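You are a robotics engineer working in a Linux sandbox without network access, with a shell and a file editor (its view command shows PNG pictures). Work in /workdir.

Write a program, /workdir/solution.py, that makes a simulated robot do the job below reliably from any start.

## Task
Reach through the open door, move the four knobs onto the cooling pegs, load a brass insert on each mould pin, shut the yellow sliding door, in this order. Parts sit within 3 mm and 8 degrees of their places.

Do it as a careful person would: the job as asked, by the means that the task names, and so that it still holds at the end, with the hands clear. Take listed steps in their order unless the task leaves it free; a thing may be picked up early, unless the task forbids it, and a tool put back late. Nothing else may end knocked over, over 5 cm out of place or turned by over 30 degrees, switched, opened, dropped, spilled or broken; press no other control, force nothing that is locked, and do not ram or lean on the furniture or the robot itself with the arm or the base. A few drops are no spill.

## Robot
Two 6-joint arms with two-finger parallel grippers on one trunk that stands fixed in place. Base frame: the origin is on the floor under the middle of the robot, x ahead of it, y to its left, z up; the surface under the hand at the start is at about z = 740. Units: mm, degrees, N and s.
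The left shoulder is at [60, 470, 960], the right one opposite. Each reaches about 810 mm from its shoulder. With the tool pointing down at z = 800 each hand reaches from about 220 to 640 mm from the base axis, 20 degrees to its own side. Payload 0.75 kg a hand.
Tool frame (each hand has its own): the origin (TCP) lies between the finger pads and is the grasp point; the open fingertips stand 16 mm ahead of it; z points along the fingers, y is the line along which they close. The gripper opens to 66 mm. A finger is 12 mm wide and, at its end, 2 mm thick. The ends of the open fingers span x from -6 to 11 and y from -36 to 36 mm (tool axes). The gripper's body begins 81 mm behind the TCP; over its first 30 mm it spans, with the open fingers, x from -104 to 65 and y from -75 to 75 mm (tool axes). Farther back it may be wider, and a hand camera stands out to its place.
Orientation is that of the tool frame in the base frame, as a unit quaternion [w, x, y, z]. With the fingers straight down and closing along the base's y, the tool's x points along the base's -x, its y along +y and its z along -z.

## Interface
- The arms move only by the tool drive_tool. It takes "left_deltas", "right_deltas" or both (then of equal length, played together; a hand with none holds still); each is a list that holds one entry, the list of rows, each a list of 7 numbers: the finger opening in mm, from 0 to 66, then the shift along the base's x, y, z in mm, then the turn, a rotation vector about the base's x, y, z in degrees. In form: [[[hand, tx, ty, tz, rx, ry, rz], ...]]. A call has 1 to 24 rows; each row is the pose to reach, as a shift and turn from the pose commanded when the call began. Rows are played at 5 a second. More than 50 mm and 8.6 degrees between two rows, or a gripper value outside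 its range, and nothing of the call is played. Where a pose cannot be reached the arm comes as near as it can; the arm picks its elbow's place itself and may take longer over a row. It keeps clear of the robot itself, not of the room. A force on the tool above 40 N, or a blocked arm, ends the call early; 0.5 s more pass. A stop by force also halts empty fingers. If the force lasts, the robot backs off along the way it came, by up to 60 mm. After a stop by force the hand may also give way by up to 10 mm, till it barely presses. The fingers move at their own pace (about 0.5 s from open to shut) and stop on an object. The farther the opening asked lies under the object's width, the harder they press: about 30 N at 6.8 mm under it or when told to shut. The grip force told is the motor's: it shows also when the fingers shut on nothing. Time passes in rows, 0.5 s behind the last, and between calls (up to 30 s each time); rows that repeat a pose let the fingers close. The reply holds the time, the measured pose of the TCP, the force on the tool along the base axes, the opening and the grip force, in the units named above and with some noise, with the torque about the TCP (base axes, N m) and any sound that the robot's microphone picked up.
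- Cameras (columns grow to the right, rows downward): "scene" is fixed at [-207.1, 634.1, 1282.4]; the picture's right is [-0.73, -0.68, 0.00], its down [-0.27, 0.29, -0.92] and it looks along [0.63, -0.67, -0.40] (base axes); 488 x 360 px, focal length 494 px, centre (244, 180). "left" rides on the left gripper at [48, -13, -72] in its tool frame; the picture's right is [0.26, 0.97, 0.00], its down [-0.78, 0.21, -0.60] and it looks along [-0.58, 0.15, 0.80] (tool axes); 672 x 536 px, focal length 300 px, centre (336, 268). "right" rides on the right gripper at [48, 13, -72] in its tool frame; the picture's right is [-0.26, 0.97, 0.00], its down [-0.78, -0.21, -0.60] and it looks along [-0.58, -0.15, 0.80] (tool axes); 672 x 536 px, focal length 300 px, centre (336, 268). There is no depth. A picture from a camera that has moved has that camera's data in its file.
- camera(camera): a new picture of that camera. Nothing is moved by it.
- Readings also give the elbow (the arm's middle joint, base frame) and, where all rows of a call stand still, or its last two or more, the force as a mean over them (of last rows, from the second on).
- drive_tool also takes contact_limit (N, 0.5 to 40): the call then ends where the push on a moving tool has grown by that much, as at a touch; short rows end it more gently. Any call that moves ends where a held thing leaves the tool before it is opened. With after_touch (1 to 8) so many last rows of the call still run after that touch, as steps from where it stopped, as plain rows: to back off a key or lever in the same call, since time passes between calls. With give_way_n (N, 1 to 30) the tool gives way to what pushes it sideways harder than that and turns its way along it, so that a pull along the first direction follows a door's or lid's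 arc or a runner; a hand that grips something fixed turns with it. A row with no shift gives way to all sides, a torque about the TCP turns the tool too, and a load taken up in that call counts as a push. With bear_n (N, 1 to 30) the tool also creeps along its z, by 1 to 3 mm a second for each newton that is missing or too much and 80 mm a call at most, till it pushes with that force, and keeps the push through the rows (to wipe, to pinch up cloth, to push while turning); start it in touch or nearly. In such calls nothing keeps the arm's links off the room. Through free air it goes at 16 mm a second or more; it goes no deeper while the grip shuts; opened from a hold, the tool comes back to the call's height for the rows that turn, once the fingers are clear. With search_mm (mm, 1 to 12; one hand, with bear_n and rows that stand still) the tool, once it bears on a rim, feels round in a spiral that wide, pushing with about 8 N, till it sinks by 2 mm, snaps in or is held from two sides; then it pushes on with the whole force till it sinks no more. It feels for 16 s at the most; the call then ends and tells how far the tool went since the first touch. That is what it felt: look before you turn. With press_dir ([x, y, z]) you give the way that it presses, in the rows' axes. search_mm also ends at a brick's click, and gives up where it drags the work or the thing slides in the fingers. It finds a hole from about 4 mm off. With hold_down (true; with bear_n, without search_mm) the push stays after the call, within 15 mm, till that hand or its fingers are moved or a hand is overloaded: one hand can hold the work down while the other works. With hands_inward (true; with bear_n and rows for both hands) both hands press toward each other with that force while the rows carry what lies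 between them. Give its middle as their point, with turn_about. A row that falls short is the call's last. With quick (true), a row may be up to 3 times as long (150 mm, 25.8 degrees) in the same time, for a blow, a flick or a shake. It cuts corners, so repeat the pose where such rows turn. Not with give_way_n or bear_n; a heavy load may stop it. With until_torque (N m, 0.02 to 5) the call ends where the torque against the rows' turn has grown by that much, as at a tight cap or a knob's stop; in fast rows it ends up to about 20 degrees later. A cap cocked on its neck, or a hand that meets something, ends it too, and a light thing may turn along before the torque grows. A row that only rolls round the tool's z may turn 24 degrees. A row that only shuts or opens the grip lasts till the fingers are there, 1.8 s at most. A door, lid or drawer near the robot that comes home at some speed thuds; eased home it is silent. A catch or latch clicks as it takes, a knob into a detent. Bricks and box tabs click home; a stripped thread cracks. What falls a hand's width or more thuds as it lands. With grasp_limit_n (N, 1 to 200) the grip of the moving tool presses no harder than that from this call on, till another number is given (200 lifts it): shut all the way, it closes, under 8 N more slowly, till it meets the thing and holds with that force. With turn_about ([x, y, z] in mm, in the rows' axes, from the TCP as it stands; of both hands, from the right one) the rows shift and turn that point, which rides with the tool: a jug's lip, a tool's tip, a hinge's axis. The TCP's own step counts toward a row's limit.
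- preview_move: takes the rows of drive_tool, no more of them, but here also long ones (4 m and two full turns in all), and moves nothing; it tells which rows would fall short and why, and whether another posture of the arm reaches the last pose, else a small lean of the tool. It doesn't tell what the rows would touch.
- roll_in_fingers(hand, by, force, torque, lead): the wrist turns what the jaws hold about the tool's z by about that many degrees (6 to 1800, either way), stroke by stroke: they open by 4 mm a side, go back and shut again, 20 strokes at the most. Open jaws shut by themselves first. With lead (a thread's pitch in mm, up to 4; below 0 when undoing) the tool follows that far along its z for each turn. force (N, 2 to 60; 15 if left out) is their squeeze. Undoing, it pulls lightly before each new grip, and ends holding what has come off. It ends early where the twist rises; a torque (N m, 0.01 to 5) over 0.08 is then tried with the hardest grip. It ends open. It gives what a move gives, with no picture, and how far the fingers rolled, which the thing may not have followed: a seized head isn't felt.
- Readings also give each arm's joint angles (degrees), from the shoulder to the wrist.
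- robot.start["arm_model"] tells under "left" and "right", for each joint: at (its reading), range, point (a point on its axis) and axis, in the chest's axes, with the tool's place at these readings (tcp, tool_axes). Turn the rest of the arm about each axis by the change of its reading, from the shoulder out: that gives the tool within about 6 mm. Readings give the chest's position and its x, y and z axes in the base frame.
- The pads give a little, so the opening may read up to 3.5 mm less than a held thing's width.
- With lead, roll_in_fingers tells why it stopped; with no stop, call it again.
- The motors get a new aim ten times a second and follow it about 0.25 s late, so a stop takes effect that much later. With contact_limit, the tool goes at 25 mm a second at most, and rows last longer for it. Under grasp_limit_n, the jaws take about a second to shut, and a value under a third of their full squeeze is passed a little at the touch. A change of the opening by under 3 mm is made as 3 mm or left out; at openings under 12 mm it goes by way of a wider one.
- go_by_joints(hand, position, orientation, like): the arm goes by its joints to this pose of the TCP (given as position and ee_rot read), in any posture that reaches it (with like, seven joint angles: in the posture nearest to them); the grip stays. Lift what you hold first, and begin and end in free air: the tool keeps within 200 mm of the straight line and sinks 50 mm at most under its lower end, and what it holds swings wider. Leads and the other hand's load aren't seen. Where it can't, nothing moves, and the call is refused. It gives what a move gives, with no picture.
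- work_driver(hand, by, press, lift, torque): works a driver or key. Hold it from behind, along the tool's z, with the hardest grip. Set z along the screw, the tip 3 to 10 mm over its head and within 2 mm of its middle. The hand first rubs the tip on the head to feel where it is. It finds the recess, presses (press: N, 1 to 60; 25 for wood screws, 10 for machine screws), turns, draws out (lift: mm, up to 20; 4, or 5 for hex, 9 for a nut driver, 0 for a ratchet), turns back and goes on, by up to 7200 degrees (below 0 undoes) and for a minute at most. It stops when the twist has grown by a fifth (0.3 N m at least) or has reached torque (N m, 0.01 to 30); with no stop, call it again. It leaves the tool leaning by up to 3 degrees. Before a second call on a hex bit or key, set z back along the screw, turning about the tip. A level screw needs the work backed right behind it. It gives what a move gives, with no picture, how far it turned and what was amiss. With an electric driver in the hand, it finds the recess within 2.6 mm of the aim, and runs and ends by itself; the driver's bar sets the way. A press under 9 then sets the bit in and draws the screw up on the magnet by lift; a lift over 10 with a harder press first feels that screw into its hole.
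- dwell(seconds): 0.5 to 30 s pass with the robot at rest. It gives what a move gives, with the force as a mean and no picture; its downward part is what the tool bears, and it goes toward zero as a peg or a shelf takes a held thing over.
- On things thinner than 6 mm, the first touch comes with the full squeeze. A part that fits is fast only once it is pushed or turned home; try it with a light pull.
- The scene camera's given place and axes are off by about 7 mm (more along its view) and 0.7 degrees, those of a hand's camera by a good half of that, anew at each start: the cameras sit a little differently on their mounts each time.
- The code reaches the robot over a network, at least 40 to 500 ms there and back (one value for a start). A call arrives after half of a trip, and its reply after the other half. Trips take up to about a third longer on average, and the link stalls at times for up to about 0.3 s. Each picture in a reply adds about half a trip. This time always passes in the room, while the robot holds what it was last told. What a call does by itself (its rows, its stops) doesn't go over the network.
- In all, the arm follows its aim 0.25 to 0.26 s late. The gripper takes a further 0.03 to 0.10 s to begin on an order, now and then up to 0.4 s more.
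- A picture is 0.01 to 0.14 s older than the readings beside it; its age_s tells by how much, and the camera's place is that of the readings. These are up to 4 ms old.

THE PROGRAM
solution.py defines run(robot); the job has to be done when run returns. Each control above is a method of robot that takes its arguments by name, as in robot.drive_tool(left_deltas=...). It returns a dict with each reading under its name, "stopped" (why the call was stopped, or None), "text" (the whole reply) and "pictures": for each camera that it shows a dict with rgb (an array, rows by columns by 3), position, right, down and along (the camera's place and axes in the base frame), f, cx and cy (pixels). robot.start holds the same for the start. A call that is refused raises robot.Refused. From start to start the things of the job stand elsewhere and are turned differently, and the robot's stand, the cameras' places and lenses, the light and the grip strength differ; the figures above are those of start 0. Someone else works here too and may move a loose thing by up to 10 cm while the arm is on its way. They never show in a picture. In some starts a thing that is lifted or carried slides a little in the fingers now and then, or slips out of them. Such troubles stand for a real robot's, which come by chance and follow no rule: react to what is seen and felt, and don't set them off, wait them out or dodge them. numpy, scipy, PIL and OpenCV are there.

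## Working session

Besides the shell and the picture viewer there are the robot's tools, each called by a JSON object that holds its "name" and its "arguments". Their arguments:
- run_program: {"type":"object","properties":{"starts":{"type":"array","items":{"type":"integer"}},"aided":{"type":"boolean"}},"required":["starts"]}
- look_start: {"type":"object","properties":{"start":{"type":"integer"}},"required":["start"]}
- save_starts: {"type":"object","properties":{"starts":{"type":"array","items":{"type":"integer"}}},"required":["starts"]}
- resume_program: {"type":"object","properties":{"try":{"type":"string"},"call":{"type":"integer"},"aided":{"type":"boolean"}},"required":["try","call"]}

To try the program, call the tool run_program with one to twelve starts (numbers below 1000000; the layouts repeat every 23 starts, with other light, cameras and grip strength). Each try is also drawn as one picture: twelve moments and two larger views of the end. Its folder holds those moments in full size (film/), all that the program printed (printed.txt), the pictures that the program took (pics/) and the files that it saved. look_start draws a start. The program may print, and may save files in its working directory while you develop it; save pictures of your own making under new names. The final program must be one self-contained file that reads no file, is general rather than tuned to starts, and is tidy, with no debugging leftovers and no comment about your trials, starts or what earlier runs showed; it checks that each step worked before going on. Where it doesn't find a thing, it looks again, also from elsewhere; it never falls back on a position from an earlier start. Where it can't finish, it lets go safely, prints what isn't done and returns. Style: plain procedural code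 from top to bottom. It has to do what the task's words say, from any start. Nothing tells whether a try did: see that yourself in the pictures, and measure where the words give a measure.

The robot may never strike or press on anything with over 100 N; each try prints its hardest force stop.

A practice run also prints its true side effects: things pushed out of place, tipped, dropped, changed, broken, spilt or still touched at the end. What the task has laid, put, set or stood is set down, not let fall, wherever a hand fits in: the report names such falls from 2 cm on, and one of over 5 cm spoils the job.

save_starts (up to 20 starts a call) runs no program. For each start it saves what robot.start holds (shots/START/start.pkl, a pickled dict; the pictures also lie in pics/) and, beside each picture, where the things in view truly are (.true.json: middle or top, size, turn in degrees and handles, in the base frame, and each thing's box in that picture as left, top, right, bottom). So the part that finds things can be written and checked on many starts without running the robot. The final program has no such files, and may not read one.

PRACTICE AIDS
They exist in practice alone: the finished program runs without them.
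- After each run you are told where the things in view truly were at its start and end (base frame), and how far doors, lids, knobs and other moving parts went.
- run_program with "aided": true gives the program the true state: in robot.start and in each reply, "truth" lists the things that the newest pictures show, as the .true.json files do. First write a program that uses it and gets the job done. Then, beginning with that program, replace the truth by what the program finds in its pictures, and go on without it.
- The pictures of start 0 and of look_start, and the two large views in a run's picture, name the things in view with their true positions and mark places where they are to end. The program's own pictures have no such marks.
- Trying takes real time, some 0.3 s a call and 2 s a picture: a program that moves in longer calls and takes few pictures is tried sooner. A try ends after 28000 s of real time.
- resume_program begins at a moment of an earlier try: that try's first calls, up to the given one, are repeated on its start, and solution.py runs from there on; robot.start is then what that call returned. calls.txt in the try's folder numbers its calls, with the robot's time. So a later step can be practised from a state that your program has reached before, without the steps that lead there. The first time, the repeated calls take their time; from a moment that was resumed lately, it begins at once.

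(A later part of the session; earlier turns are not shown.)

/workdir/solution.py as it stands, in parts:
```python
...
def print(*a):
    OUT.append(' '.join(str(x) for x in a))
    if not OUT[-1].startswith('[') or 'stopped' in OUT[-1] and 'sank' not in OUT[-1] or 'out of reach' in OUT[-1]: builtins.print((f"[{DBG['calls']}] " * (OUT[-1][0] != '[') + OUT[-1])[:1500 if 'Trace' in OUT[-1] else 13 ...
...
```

```bash
cd /workdir/dev; python3 sv.py 36:144 82 83 84 86 -n 2>&1 | cut -c1-200 | head -90
```

```text
82 call 410 left gap 65.9 state [ 0.1 -0.4  0.4  0.9  0.5 -1.8  1.8 -0.5  2.2 -0.2 -0.1 -0.1] [470.6 -13.9  -0.   -1.2   0.7   0.   -0.3  -0.3  -0.1  -1.5   1.3  -0.3  -0.5   0.2  -0.1]
     check insert [427.7 -57.4 844. ] -> [427.4 -56.9 844. ] [0.0, -0.0, 1.0] 1.34 1.00
     check insert [511.9  30.2 844. ] -> [510.4  30.9 844. ] [-0.0, -0.0, 1.0] 1.36 1.00
     check insert [510.4 -57.4 844. ] -> [511.1 -56.6 844. ] [-0.0, 0.0, 1.0] 1.41 1.00
     find insert [566.5 -96.9 792.3] -> [559.8 -91.4 793.5] [0.0, 0.0, 1.0] 0.45 0.25
     find insert [566.6  23.1 792.3] -> [565.1  22.9 792.3] [0.03, 1.0, 0.0] 0.50 0.40
     find insert [560.5 -99.9 793.5] -> [564.7 -96.5 792.3] [0.5, 0.87, 0.0] 0.53 0.35
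     find insert [ 569.5 -102.9  792.3] -> [564.8 -96.8 792.3] [0.5, 0.87, 0.0] 0.53 0.35
     find insert [524.6  29.1 842.8] -> [516.6  28.4 842.8] [0.21, 0.98, -0.0] 0.52 0.78
     find insert [563.6  17.1 792.3] -> [563.9  22.7 792.3] [0.31, 0.95, 0.0] 0.53 0.37
83 call 412 left gap 65.9 state [ 0.1 -0.4  0.4  0.9  0.5 -1.9  1.8 -0.5  2.2 -0.2 -0.1 -0.1] [470.6 -13.9  -0.   -0.9   0.7   0.   -0.9  -0.1  -0.   -1.5   1.3  -0.3  -0.5   0.2  -0.1]
     check insert [428.5  30.4 844. ] -> [427.3  30.9 844. ] [-0.0, 0.0, 1.0] 1.37 1.00
     check insert [510.4  30.8 844. ] -> [511.3  30.8 844. ] [-0.0, -0.0, 1.0] 1.25 1.00
     check insert [427.4 -56.9 844. ] -> [427.6 -57.4 844. ] [0.0, -0.0, 1.0] 1.44 1.00
     check insert [511.1 -56.6 844. ] -> [511.6 -57.2 844. ] [-0.0, 0.0, 1.0] 1.39 1.00
     check knob [ 277.5 -168.8  766. ] -> [ 276.2 -170.   766. ] [0.0, -0.0, 1.0] 1.43 1.00
     check knob [ 277.3 -239.   766. ] -> [ 276.4 -240.2  766.1] [-0.0, -0.0, 1.0] 1.39 1.00
     find insert [524.6 -72.9 842.8] -> [519.1 -66.  844. ] [-0.0, -0.0, 1.0] 0.54 0.73
     find insert [518.6 -69.9 842.8] -> [516.  -62.3 842.8] [-0.66, 0.75, -0.0] 0.67 0.80
     find insert [521.6  23.1 842.8] -> [512.8  30.1 842.8] [-0.89, 0.46, 0.0] 0.85 1.00
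     find insert [566.6   2.  792.3] -> [558.9   5.3 792.3] [0.27, 0.96, 0.0] 0.56 0.35
     find insert [428.6 -69.9 842.8] -> [428.7 -60.4 844. ] [-0.0, 0.0, 1.0] 0.58 0.73
84 call 418 right gap 65.9 state [ 1.2 -0.4  0.6 -3.7  1.1 -1.  -1.6  0.3  3.6 -0.2 -0.5  0.1] [470.6 -13.8  -0.   -0.7   0.5   0.   -0.8  -0.2  -0.   -1.4   1.3  -0.3  -0.5   0.2  -0.1]
     check knob [ 277.3 -238.9  766. ] -> [ 277.3 -239.   766. ] [-0.0, -0.0, 1.0] 1.41 1.00
     check knob [ 277.5 -168.8  766. ] -> [ 277.2 -168.8  766. ] [0.0, -0.0, 1.0] 1.17 1.00
86 call 422 right gap 65.9 state [ 1.2 -0.3  0.6 -3.6  1.1 -1.1 -1.6  0.3  3.6 -0.2 -0.5  0.1] [470.6 -13.6  -0.   -0.2   0.3   0.   -0.7  -0.2  -0.1  -1.2   1.   -0.3  -0.5  -0.4  -0.1]
     check knob [276.9 -98.6 766. ] -> [276.6 -98.7 766. ] [-0.0, -0.0, 1.0] 1.13 1.00
     find insert [413.6 -63.6 842.8] -> [415.8 -63.6 844. ] [0.0, -0.0, 1.0] 0.68 0.52
     find insert [419.6  20.4 844. ] -> [427.8  30.  844.1] [0.0, 0.0, 1.0] 1.15 1.00
```

View /workdir/pics/sv.png

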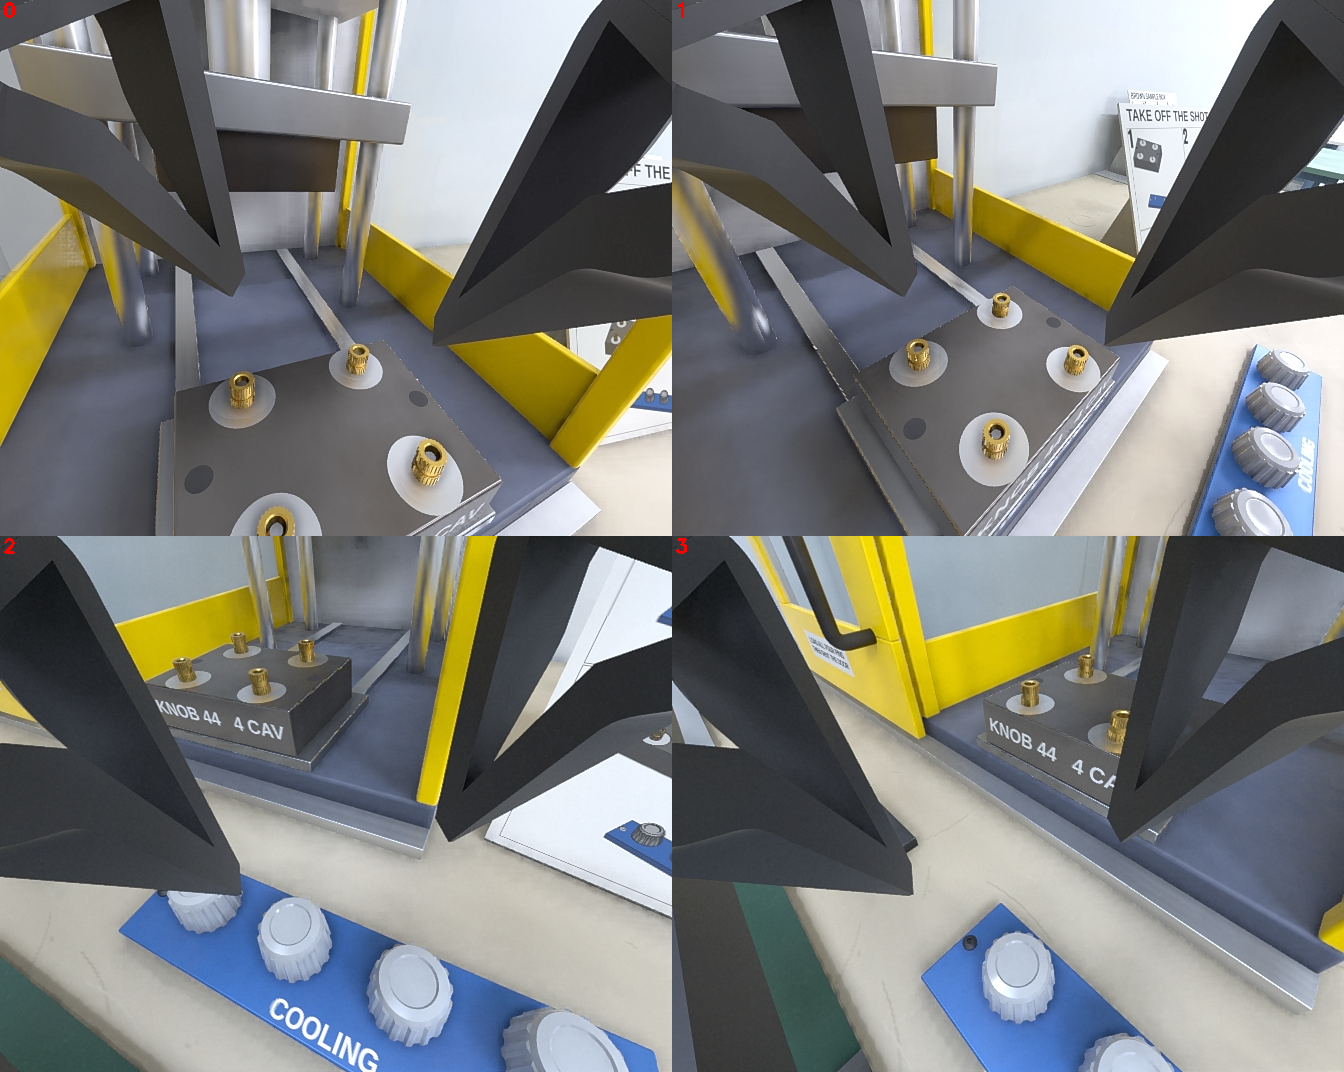

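```bash
cd /workdir; cat src/p[0-9].py > solution.py; wc solution.py; cat src/p1.py
```

```text
  2192  13360 107702 solution.py
"""Take the four knobs off the mould, load a brass insert on each pin and shut the door.

The hand cameras see the machine's edges, which tell both where the machine stands and how far the
arms' readings are off. Every part is looked at again before it is gripped, while it is held and
after it is let go. Lengths are in mm, angles in degrees.
"""
from contextlib import suppress
from itertools import product
from types import SimpleNamespace

import cv2
import numpy as np
from scipy.linalg import block_diag
from scipy.optimize import linear_sum_assignment
from scipy.spatial.transform import Rotation

UP = np.array([0.0, 0.0, 1.0])
HANDS = ("left", "right")

# ---------------------------------------------------------------------------------------------
# The equipment. x and y count from the middle of the mould, z from the floor. Each frame has its
# own shift and turn, which is measured; the machine's carries the others.
# ---------------------------------------------------------------------------------------------
FRAMES = ("machine", "mould", "cooling", "rack", "door")
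TABLE_Z = 740.0
MOULD_Z = 835.0
PLATE_Z = 752.0
DOOR_TRAVEL = 395.0
# The door's gap when it is open, when it is slid aside to get behind it, and what is aimed at to shut it.
DOOR_WIDE, DOOR_AJAR, DOOR_HOME = 390.0, 30.0, -15.0
HANDLE = np.array([-126.2, 235.4, 930.0])
HANDLE_RADIUS, HANDLE_HALF = 8.0, 66.0
DISC_RADIUS = 21.8
PIN_RADIUS, PIN_TOP_RADIUS = 4.0, 2.9
PIN_HEIGHT = {"mould": 15.0, "cooling": 13.8, "rack": 6.8}
PINS = {
    "mould": [(x, y, MOULD_Z) for x in (42.2, -42.2) for y in (43.6, -43.6)],
    "cooling": [(-193.0, -190.0 + 70.0 * k, PLATE_Z) for k in (1.5, 0.5, -0.5, -1.5)],
    "rack": [(-193.0, 170.0 + 50.0 * k, PLATE_Z) for k in (1.5, 0.5, -0.5, -1.5)],
}

SPOTS = [(-130.0, y, TABLE_Z) for y in range(-200, 151, 50)] + [(x, 10.0, TABLE_Z) for x in (-170, -205)]

# Colour mixes (red, green, blue) that are higher inside an outline than outside.
YELLOW = np.array([0.5, 0.5, -1.0])
PANEL = YELLOW.copy()
BLUISH = np.array([-1.0, 0.0, 1.0])
STEEL = np.array([-4.0, 0.0, 4.0])
DARK_STEEL = np.array([1.5, 0.0, -2.5])
BRIGHT = np.array([0.33, 0.34, 0.33])
REDDISH = np.array([1.0, 0.0, 0.0])
BLACK = np.column_stack([-YELLOW, -BRIGHT])
BRASS = np.array([1.2, 0.0, -2.0])
GREY = np.column_stack([BRIGHT + 0.3 * REDDISH, 2 * BLUISH, 2 * BLUISH - 0.7 * BRIGHT, -BLUISH])

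# name: frame, lowest corner, highest corner, colour of the outline if it serves as a landmark
BOXES = {
    "table": ("machine", (-280, -1200, 700), (700, 1200, TABLE_Z), None),
    "sill": ("machine", (-92.6, -210, TABLE_Z), (-68.8, 600, 754), None),
    "bed": ("machine", (-68.8, -208, TABLE_Z), (440, 208, 779.7), None),
    "slide": ("mould", (-69.5, -97, 783), (69.5, 97, 789.5), None),
    "runners": ("machine", (-66, -91, 779.7), (400, 91, 784.5), None),
    "mould": ("mould", (-63.7, -84.6, 789.5), (62.2, 84.6, MOULD_Z), DARK_STEEL),
    "left panel": ("machine", (-48, 200, 775), (402.6, 210, 860), None),
    "right panel": ("machine", (-48, -210, 775), (402.6, -200, 860), None),
    "left pane": ("machine", (-48, 202, 866), (440, 209, 1300), None),
    "right pane": ("machine", (-48, -209, 866), (440, -202, 1300), None),
    "left post": ("machine", (-66, 194.8, 779.7), (-48, 210, 1300), YELLOW),
    "right post": ("machine", (-66, -210, 779.7), (-48, -194.8, 1300), YELLOW),
    "top rail": ("machine", (-100, -215, 1275), (-47, 610, 1320), None),
    "press": ("machine", (170, -150, 925), (420, 150, 1300), None),
    "door": ("door", (-85.8, 195.6, 758), (-75.5, 595.3, 1280), YELLOW),
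    "handle foot": ("door", (-126, 227.4, 862), (-86, 243.4, 878), None),
    "handle head": ("door", (-126, 227.4, 982), (-86, 243.4, 998), None),
    "cooling": ("cooling", (-234.7, -339.6, TABLE_Z), (-165.6, -40.7, PLATE_Z), None),
    "rack": ("rack", (-224.8, 60.5, TABLE_Z), (-175.5, 279.8, PLATE_Z), -BRIGHT),
}
DOOR_BOXES = ("door", "handle", "handle foot", "handle head")
YELLOW_BOXES = ("door", "left post", "right post", "left panel", "right panel")
# More landmarks: the tops of the sill and the cooling plate, whose sides mirror the table, the
# panels as far as the panes leave them bare, and the feet of the left panel and of the bed.
FACES = (("machine", (-92.6, -200, 753.6), (-60, 200, 753.6), STEEL),
         ("machine", (-92.6, 215, 753.6), (-69, 590, 753.6), STEEL),
         ("cooling", (-234.9, -339.8, 750.7), (-165.4, -40.5, PLATE_Z), BLUISH),
         ("machine", (-48, 200, 779.7), (402.6, 206.7, 860), PANEL),
         ("machine", (-48, -206.7, 779.7), (402.6, -200, 860), PANEL),
         ("machine", (-48, 205, 778.8), (402.6, 209.8, 778.8), PANEL),
         ("machine", (-60, 200, TABLE_Z), (402.6, 208, TABLE_Z), -BRIGHT))
# Room kept free for the leaflet stand beside the machine, and the robot's own deck (base frame)
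# with the margin that the arms keep from it by themselves.
LEAFLET_ROOM = [((-150, -750, 740), (200, -225, 830)), ((-110, -750, 740), (200, -225, 920)),
                ((-50, -750, 740), (200, -225, 1010)), ((-215, -750, 740), (200, -400, 800))]
DECK, DECK_MARGIN = ((-220, -620, 780), (178, 620, 833)), 5.0

# rings: radius and height above the middle along the part's outline; grip_at: height of the grip
KNOB = SimpleNamespace(name="knob", rings=((22, -14), (19, 9), (15.5, 14)), half=14.0, radius=22.0,
                       colour=GREY, likely=0.65, sure=0.85, reversible=False, goal="cooling",
                       opening=58.0, gaps=(22, 47), grip_at=-3.0, odd_tilts=(32, 64, 135, 158))
INSERT = SimpleNamespace(name="insert", rings=((7.8, -9), (7.8, 9)), half=9.0, radius=8.0,
                         colour=BRASS, likely=0.5, sure=0.7, reversible=True, goal="mould",
                         opening=34.0, gaps=(9, 19.5), grip_at=1.2, odd_tilts=(45,))
BORE_RADIUS, BORE_END = 4.5, 8.6
FLUTES = 16
FLUTED = [(19.7 - 0.13 * h, h) for h in (-10, -6, -2, 2, 5)]
EDGE_ERROR = 0.3

# ---------------------------------------------------------------------------------------------
# The hand (tool frame). A finger's y counts outward from its gripping face.
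# ---------------------------------------------------------------------------------------------
GRIP_POINT = np.array([3.5, 0.0, 11.0])
TIP_POINT = np.array([1.5, 0.0, 13.3])
FINGER_EDGES = np.array([[(8.6, -0.7, 14.9), (0.1, -0.9, 14.6)],
                         [(-0.1, -0.9, 15.4), (-23.9, 5.6, -52.1)],
                         [(8.6, 0.6, 16.8), (18.5, 20.5, -30.8)]])
FINGER_PIECES = [np.array(p, float) for p in (
    [(8.5, 0, 17), (0, 0, 15.5), (8.5, 2, 17), (0, 2, 15.5), (-29, 8, -50), (-29, 25, -50),
     (17, 6, -33), (18, 19, -33), (15, 8, -55), (15, 25, -55)],
    [(x, y, z) for x, z in ((17, -33), (27, -42), (28, -48), (24, -56), (21, -66), (-29, -50),
                            (-25, -66)) for y in (6, 25)])]
# z, and the spans in x and y there
FINGER_SECTIONS = ((16.3, -6, 8.6, -0.4, 1.8), (11, -6, 9.8, -0.3, 3), (4, -6, 11.3, 0.2, 5.7),
                   (-5, -7.6, 13.2, 1.1, 9.3), (-16, -12, 15.5, 2.2, 13.6), (-29, -17, 18, 3.5, 19.5),
                   (-43, -23, 28, 5, 25), (-57, -27, 25, 6, 25))
# Middle and radius: the fingers' rail, the brackets on both sides and the wrist.
BODY_SPHERES = (*((0, y, -88, 28) for y in (-52, -26, 0, 26, 52)), (38, 0, -105, 25),
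                (-82, 0, -112, 31), (-45, 0, -128, 26), (0, 0, -125, 38), (0, 0, -160, 38),
                (0, 0, -198, 38))
HOVER = 38.0
RISES = (4.0, 18.0, HOVER + 8)
SLANT = 0.7
DEAR = 10.0
ROUGH = 30.0
RELEASE = 14.0
HANDLE_GRIP = np.array([3.0, 0.0, 5.0])
# The attitudes of the hand to choose from.
YAWS = np.arange(-180.0, 180.0, 10.0)
SKEWS = np.array([-20.0, -10.0, 0.0, 10.0, 20.0])
LEANS = np.arange(-50.0, 81.0, 5.0)
# Half the dead band of each joint, and the joints' range with some room to spare.
PLAY = np.array([0.14, 0.28, 0.32, 0.15, 0.15, 0.15])
JOINT_LOW = np.array([-120.0, -60.0, 28.0, -162.0, 14.0, -164.0])
JOINT_HIGH = np.array([120.0, 66.0, 169.0, 162.0, 118.0, 164.0])


class Setback(Exception):
    """A step did not work and has to be tried again."""


class GiveUp(Exception):
    """A step cannot be done."""


# ---------------------------------------------------------------------------------------------
# Geometry and kinematics
# ---------------------------------------------------------------------------------------------
def unit(v):
    return v / np.maximum(np.linalg.norm(v, axis=-1, keepdims=True), 1e-9)


def rotation(vector):
    return Rotation.from_rotvec(vector, degrees=True).as_matrix()


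def rotation_vector(matrix):
    return Rotation.from_matrix(matrix).as_rotvec(degrees=True)


def about(axis, angle):
    """Rotation matrices about the axis of that index, for an angle or an array of them."""
    angle = np.radians(angle)
    i, j = (axis + 1) % 3, (axis + 2) % 3
    matrix = np.zeros(np.shape(angle) + (3, 3))
    matrix[..., axis, axis] = 1.0
    matrix[..., i, i] = matrix[..., j, j] = np.cos(angle)
    matrix[..., j, i] = np.sin(angle)
    matrix[..., i, j] = -np.sin(angle)
    return matrix


def angle_between(a, b):
    return np.degrees(np.arccos(np.clip(np.sum(unit(a) * unit(b), axis=-1), -1, 1)))


def across(axis):
    """Two unit vectors square to the axis and to each other; the first is level."""
    first = unit(np.cross(UP, axis)) if abs(axis[2]) < 0.9999 else np.array([0.0, 1.0, 0.0])
    return np.array([first, np.cross(axis, first)])


def hand_attitude(yaw, lean):
    """Tool axes with the fingers closing level and leaning from straight down toward yaw."""
    return about(2, yaw) @ about(1, 180.0 - np.asarray(lean))


def chain(arm, q):
    """Elbow, wrist, TCP and tool axes for one or many sets of the six joint angles."""
    q = np.asarray(q, float)
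    swing = about(2, arm.side * q[..., 0])
    elbow = arm.shoulder + (swing @ about(1, q[..., 1] + arm.crook))[..., 2] * arm.lengths[0]
    forearm = swing @ about(1, q[..., 1] + q[..., 2])
    wrist = elbow + forearm[..., 2] * arm.lengths[1]
    axes = (forearm @ about(2, arm.side * q[..., 3]) @ about(1, q[..., 4])
            @ about(2, arm.side * q[..., 5]))
    return elbow, wrist, wrist + axes[..., 2] * arm.lengths[2], axes


def forward(arm, q):
    return chain(arm, q)[2:]


def inverse(arm, position, axes):
    """Joint angles for one or many tool poses, with the elbow up. Out of reach, the elbow is
    straight, which lies outside the joints' range."""
    upper, fore, hand = arm.lengths
    to_wrist = position - axes[..., 2] * hand - arm.shoulder
    heading = np.degrees(np.arctan2(to_wrist[..., 1], to_wrist[..., 0]))
    span = np.linalg.norm(to_wrist, axis=-1)
    aim = angle_between(to_wrist, UP)
    rise, drop = (np.degrees(np.arccos(np.clip((a * a + span ** 2 - b * b) / (2 * a * span), -1, 1)))
                  for a, b in ((upper, fore), (fore, upper)))
    rest = np.swapaxes(about(2, heading) @ about(1, aim + drop), -1, -2) @ axes
    return np.stack([arm.side * heading, aim - rise - arm.crook, rise + drop + arm.crook,
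                     arm.side * np.degrees(np.arctan2(rest[..., 1, 2], rest[..., 0, 2])),
                     np.degrees(np.arccos(np.clip(rest[..., 2, 2], -1, 1))),
                     arm.side * np.degrees(np.arctan2(rest[..., 2, 1], -rest[..., 2, 0]))], axis=-1)


def joints_near(arm, q, position, axes=None):
    """The joint angles nearest to q that give this position and, if given, these axes."""
    for _ in range(2):
        positions, attitudes = forward(arm, q + np.vstack([np.zeros(6), 0.01 * np.eye(6)]))
        misses = position - positions
        if axes is not None:
            misses = np.hstack([misses, 5 * rotation_vector(axes @ np.swapaxes(attitudes, 1, 2))])
        slope = (misses[0] - misses[1:]).T / 0.01
        q = q + np.linalg.solve(slope.T @ slope + 0.01 * np.eye(6), slope.T @ misses[0])
    return q


def picture_axes(picture):
    return Rotation.from_matrix(np.column_stack([picture[k] for k in ("right", "down", "along")])
                                ).as_matrix()


def take_reading(arm, reply):
    """Note an arm's joints and grip from a reply; the TCP's reading refines the joints'."""
    coarse = np.delete(np.array(reply[arm.name + "_joint angles"], float), 2)
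    arm.q = joints_near(arm, coarse, np.array(reply[arm.name + "_position"], float))
    arm.gap = float(reply[arm.name + "_finger_gap"])
    arm.force = np.array(reply[arm.name + "_wrist_force"], float)


def new_arm(start, name):
    model = start["arm_model"][name]
    shoulder, elbow, wrist = (np.array(model["point"][k], float) for k in (1, 3, 5))
    upper = elbow - shoulder
    outward = about(2, -np.sign(shoulder[1]) * model["at"][0])[:, 0]
    arm = SimpleNamespace(
        name=name, side=-np.sign(shoulder[1]), index=12 * HANDS.index(name),
        shoulder=shoulder + np.array(start["chest position"]),
        lengths=np.linalg.norm([upper, wrist - elbow, np.array(model["tcp"]) - wrist], axis=1),
        crook=np.degrees(np.arctan2(upper @ outward, upper[2])) - model["at"][1],
        opening=66.0, held=None, grip=None, gripped_at=None, cocked=False, parked=False)
    take_reading(arm, start)
    arm.command = arm.q.copy()
    position, axes = forward(arm, arm.q)
    picture = start["pictures"][name]
    arm.mount = (np.array(picture["position"]) - position) @ axes, axes.T @ picture_axes(picture)
    return arm


# ---------------------------------------------------------------------------------------------
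# What is believed about the arms' errors and the equipment's place (a Kalman filter). For each
# arm: six joint offsets, the camera's shift and its turn; for each frame: x, y and turn.
# ---------------------------------------------------------------------------------------------
def new_world(robot):
    arm_spread = [1.0, 1.0, 1.0, 2.5, 2.0, 2.5] + [3.5] * 3 + [0.3] * 3
    frame_spread = [30, 30, 5] + [3, 3, 0.5] + [4, 4, 0.7] * 2 + [1, 6, 0.05]
    return SimpleNamespace(
        robot=robot, arms=[new_arm(robot.start, name) for name in HANDS], parts=[],
        state=np.zeros(39), cov=np.diag(np.square(2 * arm_spread + frame_spread)),
        turn_of=KNOB, lost=set(), lost_at=None, searched=False, leaflet_back=0.0, setbacks=0,
        detours=0, door_goal=DOOR_WIDE, clicked=False, leaning=False, random=np.random.default_rng(0))


def frame_slice(frame):
    return slice(24 + 3 * FRAMES.index(frame), 27 + 3 * FRAMES.index(frame))


def frame_pose(state, frame):
    """Origin and axes of a frame in the base frame."""
    x, y, turn = state[frame_slice("machine")]
    origin, axes = np.array([x, y, 0.0]), about(2, turn)
    if frame != "machine":
        x, y, turn = state[frame_slice(frame)]
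        origin, axes = origin + axes @ [x, y, 0.0], axes @ about(2, turn)
    return origin, axes


def placed(state, frame, points):
    origin, axes = frame_pose(state, frame)
    return origin + np.asarray(points, float) @ axes.T


def in_machine(world, points):
    """Points of the base frame in the machine's."""
< truncated lines 308-503 >
... pixels = project(camera, points)
    normals = unit(np.roll(pixels, 1, 0) - np.roll(pixels, -1, 0))[:, ::-1] * [1, -1]
    return points, normals * np.sign(np.sum((pixels - pixels.mean(0)) * normals))


def line_outline(camera, start, end, outward, count):
    """Points along a straight edge, and its normals in the picture on the outward side."""
    points = start + np.outer((np.arange(count) + 0.5) / count, end - start)
    pixels = project(camera, points)
    normals = unit(project(camera, points + unit(end - start)) - pixels)[:, ::-1] * [1, -1]
    side = np.sum((project(camera, points + outward) - pixels) * normals, axis=1)
    return points, normals * np.sign(side)[:, None]


def box_outlines(camera, pose, low, high):
    """The edges of a box between a face that the camera sees and one that it doesn't, except at
    the foot of a wall that it only grazes."""
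    origin, axes = pose
    eye = (camera.position - origin) @ axes
    corners = np.array([low, high], float)
    facing = np.array([eye < corners[0], eye > corners[1]])
    for k, a, b in product(range(3), (0, 1), (0, 1)):
        i, j = (k + 1) % 3, (k + 2) % 3
        if facing[a, i] != facing[b, j] and high[k] - low[k] > 25:
            ends, outward = corners.copy(), np.zeros(3)
            ends[:, i], ends[:, j] = corners[a, i], corners[b, j]
            outward[[i, j]] = 2 * a - 1, 2 * b - 1
            before, above = (eye - ends[0])[:2] @ outward[:2], eye[2] - high[2]
            if outward[2] >= 0 or high[2] - low[2] < 3 or before > 0.45 * above:
                yield line_outline(camera, *(origin + ends @ axes.T), axes @ outward,
                                   int((high[k] - low[k]) / 6))


def landmarks(state, camera):
    """The outlines of the equipment, each as frame, colour, points and normals."""
    marks = [(frame, colour, *edge) for frame, low, high, colour in (*BOXES.values(), *FACES)
             if colour is not None
             for edge in box_outlines(camera, frame_pose(state, frame), low, high)]
    handle = placed(state, "door", HANDLE)
    marks += [("door", BLACK, *line_outline(camera, edge - 48 * UP, edge + 48 * UP, edge - handle, 16))
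              for edge in handle + np.outer([-1, 1], HANDLE_RADIUS * across(unit(handle - camera.position))[0])]
    rounds = [("mould", BRIGHT, foot, DISC_RADIUS, 60) for foot in PINS["mould"]]
    rounds += [(frame, REDDISH, foot + UP * PIN_HEIGHT[frame], PIN_TOP_RADIUS, 16)
               for frame in ("cooling", "rack") for foot in PINS[frame]]
    for frame, colour, centre, radius, count in rounds:
        corners = placed(state, frame, circle(np.array(centre), UP, radius))
        if np.all((corners - camera.position) @ camera.axes[:, 2] > 20):
            steepness = abs(unit(camera.position - corners.mean(0))[2])
            points, normals = round_outline(camera, corners, int(count * np.clip(3 * steepness, 0.25, 1)))
            whole = (frame != "mould") | (np.abs((points - placed(state, frame, UP))
                                                 @ frame_pose(state, frame)[1][:, 0]) < 60.0)
            marks.append((frame, colour, points[whole], normals[whole]))
    return marks


def contrast(inside, outside, colour):
    """How much more of a colour, or of any of several, lies inside than outside, relative to the
    brightness."""
    step = (inside - outside) @ colour
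    if colour.ndim == 2:
        step = step.max(axis=-1)
    return step / ((inside + outside) @ BRIGHT / 2 + 25)


def outline_match(view, points, normals, colour, width):
    """For each point from -1 to 1, how well the picture shows an edge there; and which of the
    points lie in the picture."""
    pixels = project(view.camera, points)
    step = contrast(sample(view.rgb, pixels - width * normals),
                    sample(view.rgb, pixels + width * normals), colour)
    return np.clip(step / 0.4, -1, 1), in_picture(view, points)


def edge_steps(view, pixels, normals, colour, reach):
    """Offsets along the normals, in half pixels up to reach, and the step in colour at each."""
    offsets = np.arange(-reach - 2.5, reach + 2.6, 0.5)
    profile = sample(view.rgb, pixels[:, None] + offsets[:, None] * normals[:, None])
    inside = (profile[:, :-8] + profile[:, 1:-7] + profile[:, 2:-6] + profile[:, 3:-5]) / 4
    outside = (profile[:, 5:-3] + profile[:, 6:-2] + profile[:, 7:-1] + profile[:, 8:]) / 4
    level = profile.mean(1, keepdims=True)
    return offsets[4:-4], contrast(level + (inside - outside) / 2, level - (inside - outside) / 2, colour)


def find_edges(view, pixels, normals, colour, reach):
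    """The best edge within reach along each normal: its pixel, and whether there is one."""
    offsets, steps = edge_steps(view, pixels, normals, colour, reach)
    best = 1 + np.argmax((steps * np.exp(-0.5 * (offsets / reach) ** 2))[:, 1:-1], axis=1)
    rows = np.arange(len(pixels))
    for _ in range(2):
        climb = np.sign(steps[rows, best + 1] - steps[rows, best - 1]).astype(int)
        best = np.clip(np.where(steps[rows, best + climb] > steps[rows, best], best + climb, best),
                       1, len(offsets) - 2)
    before, peak, after = (steps[rows, best + k] for k in (-1, 0, 1))
    shift = offsets[best] + 0.25 * (after - before) / np.maximum(2 * peak - before - after, 1e-6)
    return pixels + shift[:, None] * normals, (peak > 0.1) & (peak >= np.maximum(before, after))


# ---------------------------------------------------------------------------------------------
# Measuring the camera's mount, the arms' errors and the equipment's place
# ---------------------------------------------------------------------------------------------
def finger_outlines(camera, gap):
    """Three edges near the tip of each finger, as points and normals."""
    edges = []
    for side in (-1, 1):
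        middle = finger_points(camera, gap, side, np.array([-2.0, 8.0, -15.0]))
        for edge in FINGER_EDGES:
            start, end = finger_points(camera, gap, side, edge)
            edges.append(line_outline(camera, start, end, unit((start + end) / 2 - middle), 20))
    return [np.array(column) for column in zip(*edges)]


def measure_mount(world, views):
    """Find how a camera sits on its hand from where its views show the open fingers. True if
    each of their edges was found."""
    shift = slice(views[0].arm.index + 6, views[0].arm.index + 9)
    camera, gap = camera_at(world.state, views[0]), views[0].gap
    points, normals = (column.reshape(120, -1) for column in finger_outlines(camera, gap))
    best = np.zeros(3)
    for spread, width in ((4.0, 4.0), (1.2, 2.0)):
        tries = best + spread * world.random.normal(size=(4000, 3))
        pixels = project(camera, points - (tries @ camera.tool[1].T)[:, None])
        steps = [contrast(sample(view.rgb, pixels - width * normals),
                          sample(view.rgb, pixels + width * normals), -BRIGHT) for view in views]
        best = tries[np.argmax(np.clip(steps, -0.3, 0.6).mean((0, 2)))]

    def pixels_for(state):
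        camera = camera_at(state, views[0])
        return project(camera, finger_outlines(camera, gap)[0].reshape(-1, 3))

    def misses(state):
        return np.sum((pixels_for(state) - edges) * normals, axis=-1)[found] / 2.5

    estimate = world.state.copy()
    estimate[shift] += best
    for reach in (5.0, 3.0):
        edges, found = (np.array(column) for column in zip(
            *(find_edges(view, pixels_for(estimate), normals, -BRIGHT, reach) for view in views)))
        estimate, cov = fit_step(misses, estimate, world.state, world.cov, reach / 5)
    world.state, world.cov = estimate, cov
    found[found] = np.abs(misses(estimate)) < 0.6
    return found.any(0).reshape(6, -1).mean(1).min() > 0.5


def measure_attitude(world, view):
    """Turn the camera till the picture's straight lines run along the machine's axes."""
    grey = (255 * (view.rgb @ BRIGHT / 255) ** 0.6).astype(np.uint8)
    lines = cv2.createLineSegmentDetector().detect(grey)[0].reshape(-1, 2, 2) + 0.5
    lengths = np.linalg.norm(lines[:, 0] - lines[:, 1], axis=1)
    lines, weights = lines[lengths > 25], np.minimum(lengths[lengths > 25], 120)

    def planes(state):
        rays = rays_through(camera_at(state, view), lines)
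        return unit(np.cross(rays[:, 0], rays[:, 1])) @ frame_pose(state, "machine")[1]

    normals, best = planes(world.state), np.zeros(3)
    for spread, sharpness in (((7, 7, 20), 0.02), ((1.5, 1.5, 1.5), 0.006)):
        tries = best + world.random.uniform(-1, 1, (12000, 3)) * spread
        off = np.abs(rotation(tries) @ normals.T).min(1)
        best = tries[np.argmax(np.exp(-(off / sharpness) ** 2) @ weights)]

    def attitude(state):
        return frame_pose(state, "machine")[1].T @ camera_at(state, view).axes

    seen, estimate = rotation(best) @ attitude(world.state), world.state
    for _ in range(2):
        estimate, cov = fit_step(lambda s: rotation_vector(attitude(s) @ seen.T) / 0.4,
                                 estimate, world.state, world.cov, 1e3)
    world.state, world.cov = estimate, cov


def search_frame(world, views, frame, xs, ys, step):
    """Move a frame to where its outlines fit the views best, near any of these shifts."""
    index = frame_slice(frame).start
    nearby = np.array(list(product(np.linspace(-step / 2, step / 2, 11), repeat=2)))
    best = (-np.inf, None)
    for node in product(xs, ys):
        state = world.state.copy()
        state[index:index + 2] = node
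        shifts = np.pad(nearby, ((0, 0), (0, 1))) @ frame_pose(state, frame)[1].T
        score = np.zeros(len(nearby))
        for view in views:
            for own, colour, points, normals in landmarks(state, view.camera):
                if frame in ("machine", own):
                    match, shown = outline_match(view, points[::2] + shifts[:, None], normals[::2],
                                                 colour, 4.0)
                    score += np.sum((match - 0.2) * shown, axis=1)
        best = max(best, (score.max(), tuple(node + nearby[np.argmax(score)])))
    world.state[index:index + 2] = best[1]


def likeliest_change(world, slope, strengths):
    """The change of state that puts most outline points on edges. slope tells how it moves each
    point along its normal, strengths how strong the edges are there, in steps of half a pixel."""
    root = np.linalg.cholesky(world.cov)
    effects, sizes, directions = np.linalg.svd(slope @ root, full_matrices=False)
    effects, directions = (effects * sizes)[:, :9], directions[:9]
    stride = np.linalg.norm(effects, axis=0) / np.sqrt(len(effects))
    rows, middle = np.arange(len(strengths)), strengths.shape[1] // 2
    tries = world.random.normal(size=(2500, len(directions))) * world.random.uniform(0, 3.5, (2500, 1))
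    for blur in (7.0, 5.0, 3.5, 2.5, 1.8, 1.2):
        kernel = np.exp(-0.5 * (np.arange(-3 * blur, 3 * blur, 0.5) / blur) ** 2)
        merit = np.max([np.roll(strengths, k - len(kernel) // 2, 1) * weight
                        for k, weight in enumerate(kernel)], axis=0)
        columns = np.clip(np.rint(2 * tries @ effects.T).astype(int) + middle, 0, 2 * middle)
        scores = merit[rows, columns].sum(1) - 0.5 * np.square(tries).sum(1)
        best = tries[np.argsort(-scores)[:100]]
        jumps = world.random.normal(size=(1500, len(directions))) * np.minimum(0.3 * blur / stride, 0.6)
        tries = np.vstack([best, np.tile(best, (15, 1)) + jumps])
    return root @ (best[0] @ directions)


def clear_of_yellow(world, view, points, normals):
    """Which outline points have none of the yellow equipment beside them in the picture."""
    yellow = solids(world, {*BOXES, "pins", "handle"}.difference(YELLOW_BOXES), keep_free=False)
    beside = rays_through(view.camera, project(view.camera, points) + 4 * normals)
    return in_sight(view.camera.position, yellow, view.camera.position + 1500 * beside)


def measure_place(world, view):
    """Fit the equipment's outlines to a view. Returns how many points of each frame fit, and how
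    many should have."""
    drift = np.zeros(len(world.state))
    drift[frame_slice("mould").start:] = [0.2, 0.2, 0.02] * 3 + [0.1, 0.5, 0.0]
    world.cov = world.cov + np.diag(drift ** 2)
    set_camera(world, view)
    obstacles = in_the_way(world, view, keep_free=True)
    marks = landmarks(world.state, view.camera)
    points, normals = (np.concatenate([m[k] for m in marks]) for k in (2, 3))
    owner = np.concatenate([np.full(len(m[2]), k) for k, m in enumerate(marks)])
    shown = in_picture(view, points)
    shown[shown] = in_sight(view.camera.position, obstacles, points[shown])
    shown &= ~np.array([m[1] is YELLOW for m in marks])[owner] | clear_of_yellow(world, view, points, normals)
    if not shown.any():
        return dict.fromkeys(FRAMES, (0, 0))
    points, normals, owner = points[shown], normals[shown], owner[shown]
    frames = np.array([FRAMES.index(m[0]) for m in marks])[owner]

    def poses(state):
        origins, axes = zip(*(frame_pose(state, frame) for frame in FRAMES))
        return np.array(origins)[frames], np.array(axes)[frames]

    origins, axes = poses(world.state)
    local = np.einsum("ni,nij->nj", points - origins, axes)

    def pixels(state):
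        origins, axes = poses(state)
        return project(camera_at(state, view), origins + np.einsum("nij,nj->ni", axes, local))

    def by_outline(function, state, reach):
        return [function(view, pixels(state)[owner == k], normals[owner == k], marks[k][1], reach)
                for k in np.unique(owner)]

    def misses(state):
        return (np.sum((pixels(state) - edges) * normals, axis=1) / spread)[found]

    # The points of one outline share the error of its place in the model.
    shared = EDGE_ERROR * view.f / np.linalg.norm(points - view.camera.position, axis=1)
    spread = np.sqrt(1.0 + np.bincount(owner)[owner] * shared ** 2)
    strengths = np.concatenate([steps for _, steps in by_outline(edge_steps, world.state, 45.0)])
    slope = slopes(lambda state: np.sum(pixels(state) * normals, axis=1), world.state)[1]
    estimate = world.state + likeliest_change(world, slope, np.clip(strengths / 0.35, 0, 1))
    for reach in (5.0, 4.0, 3.0):
        edges, found = (np.concatenate(column) for column in zip(*by_outline(find_edges, estimate, reach)))
        estimate, cov = fit_step(misses, estimate, world.state, world.cov, 0.6 * reach / spread[found])
    world.state, world.cov = estimate, cov
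    set_camera(world, view)
    fitting = frames[found][np.abs(misses(estimate)) * spread[found] < 1.0 + 2 * shared[found]]
    return {frame: (int(np.sum(fitting == k)), int(np.sum(frames == k)))
            for k, frame in enumerate(FRAMES)}


def loosen_arm(world, arm, way):
    """An arm's errors change a little as its posture does."""
    joints = np.arange(arm.index, arm.index + 6)
    world.cov[joints, joints] += np.square([0.04, 0.08, 0.08, 0.1, 0.1, 0.1]) * min(way / 60, 2)
```

```bash
cd /workdir; python3 -c "import ast,sys; ast.parse(open('solution.py').read()); print('ok')"; grep -n "truth\|open(\|pickle\|practice\|start [0-9]" solution.py; awk 'length>120{print FILENAME": "FNR": "length}' solution.py; cp solution.py dev/final_candidate_1.py; md5sum solution.py
```

```text
ok
3a0c46f2388a5b70f223bf2df87036e5  solution.py
```

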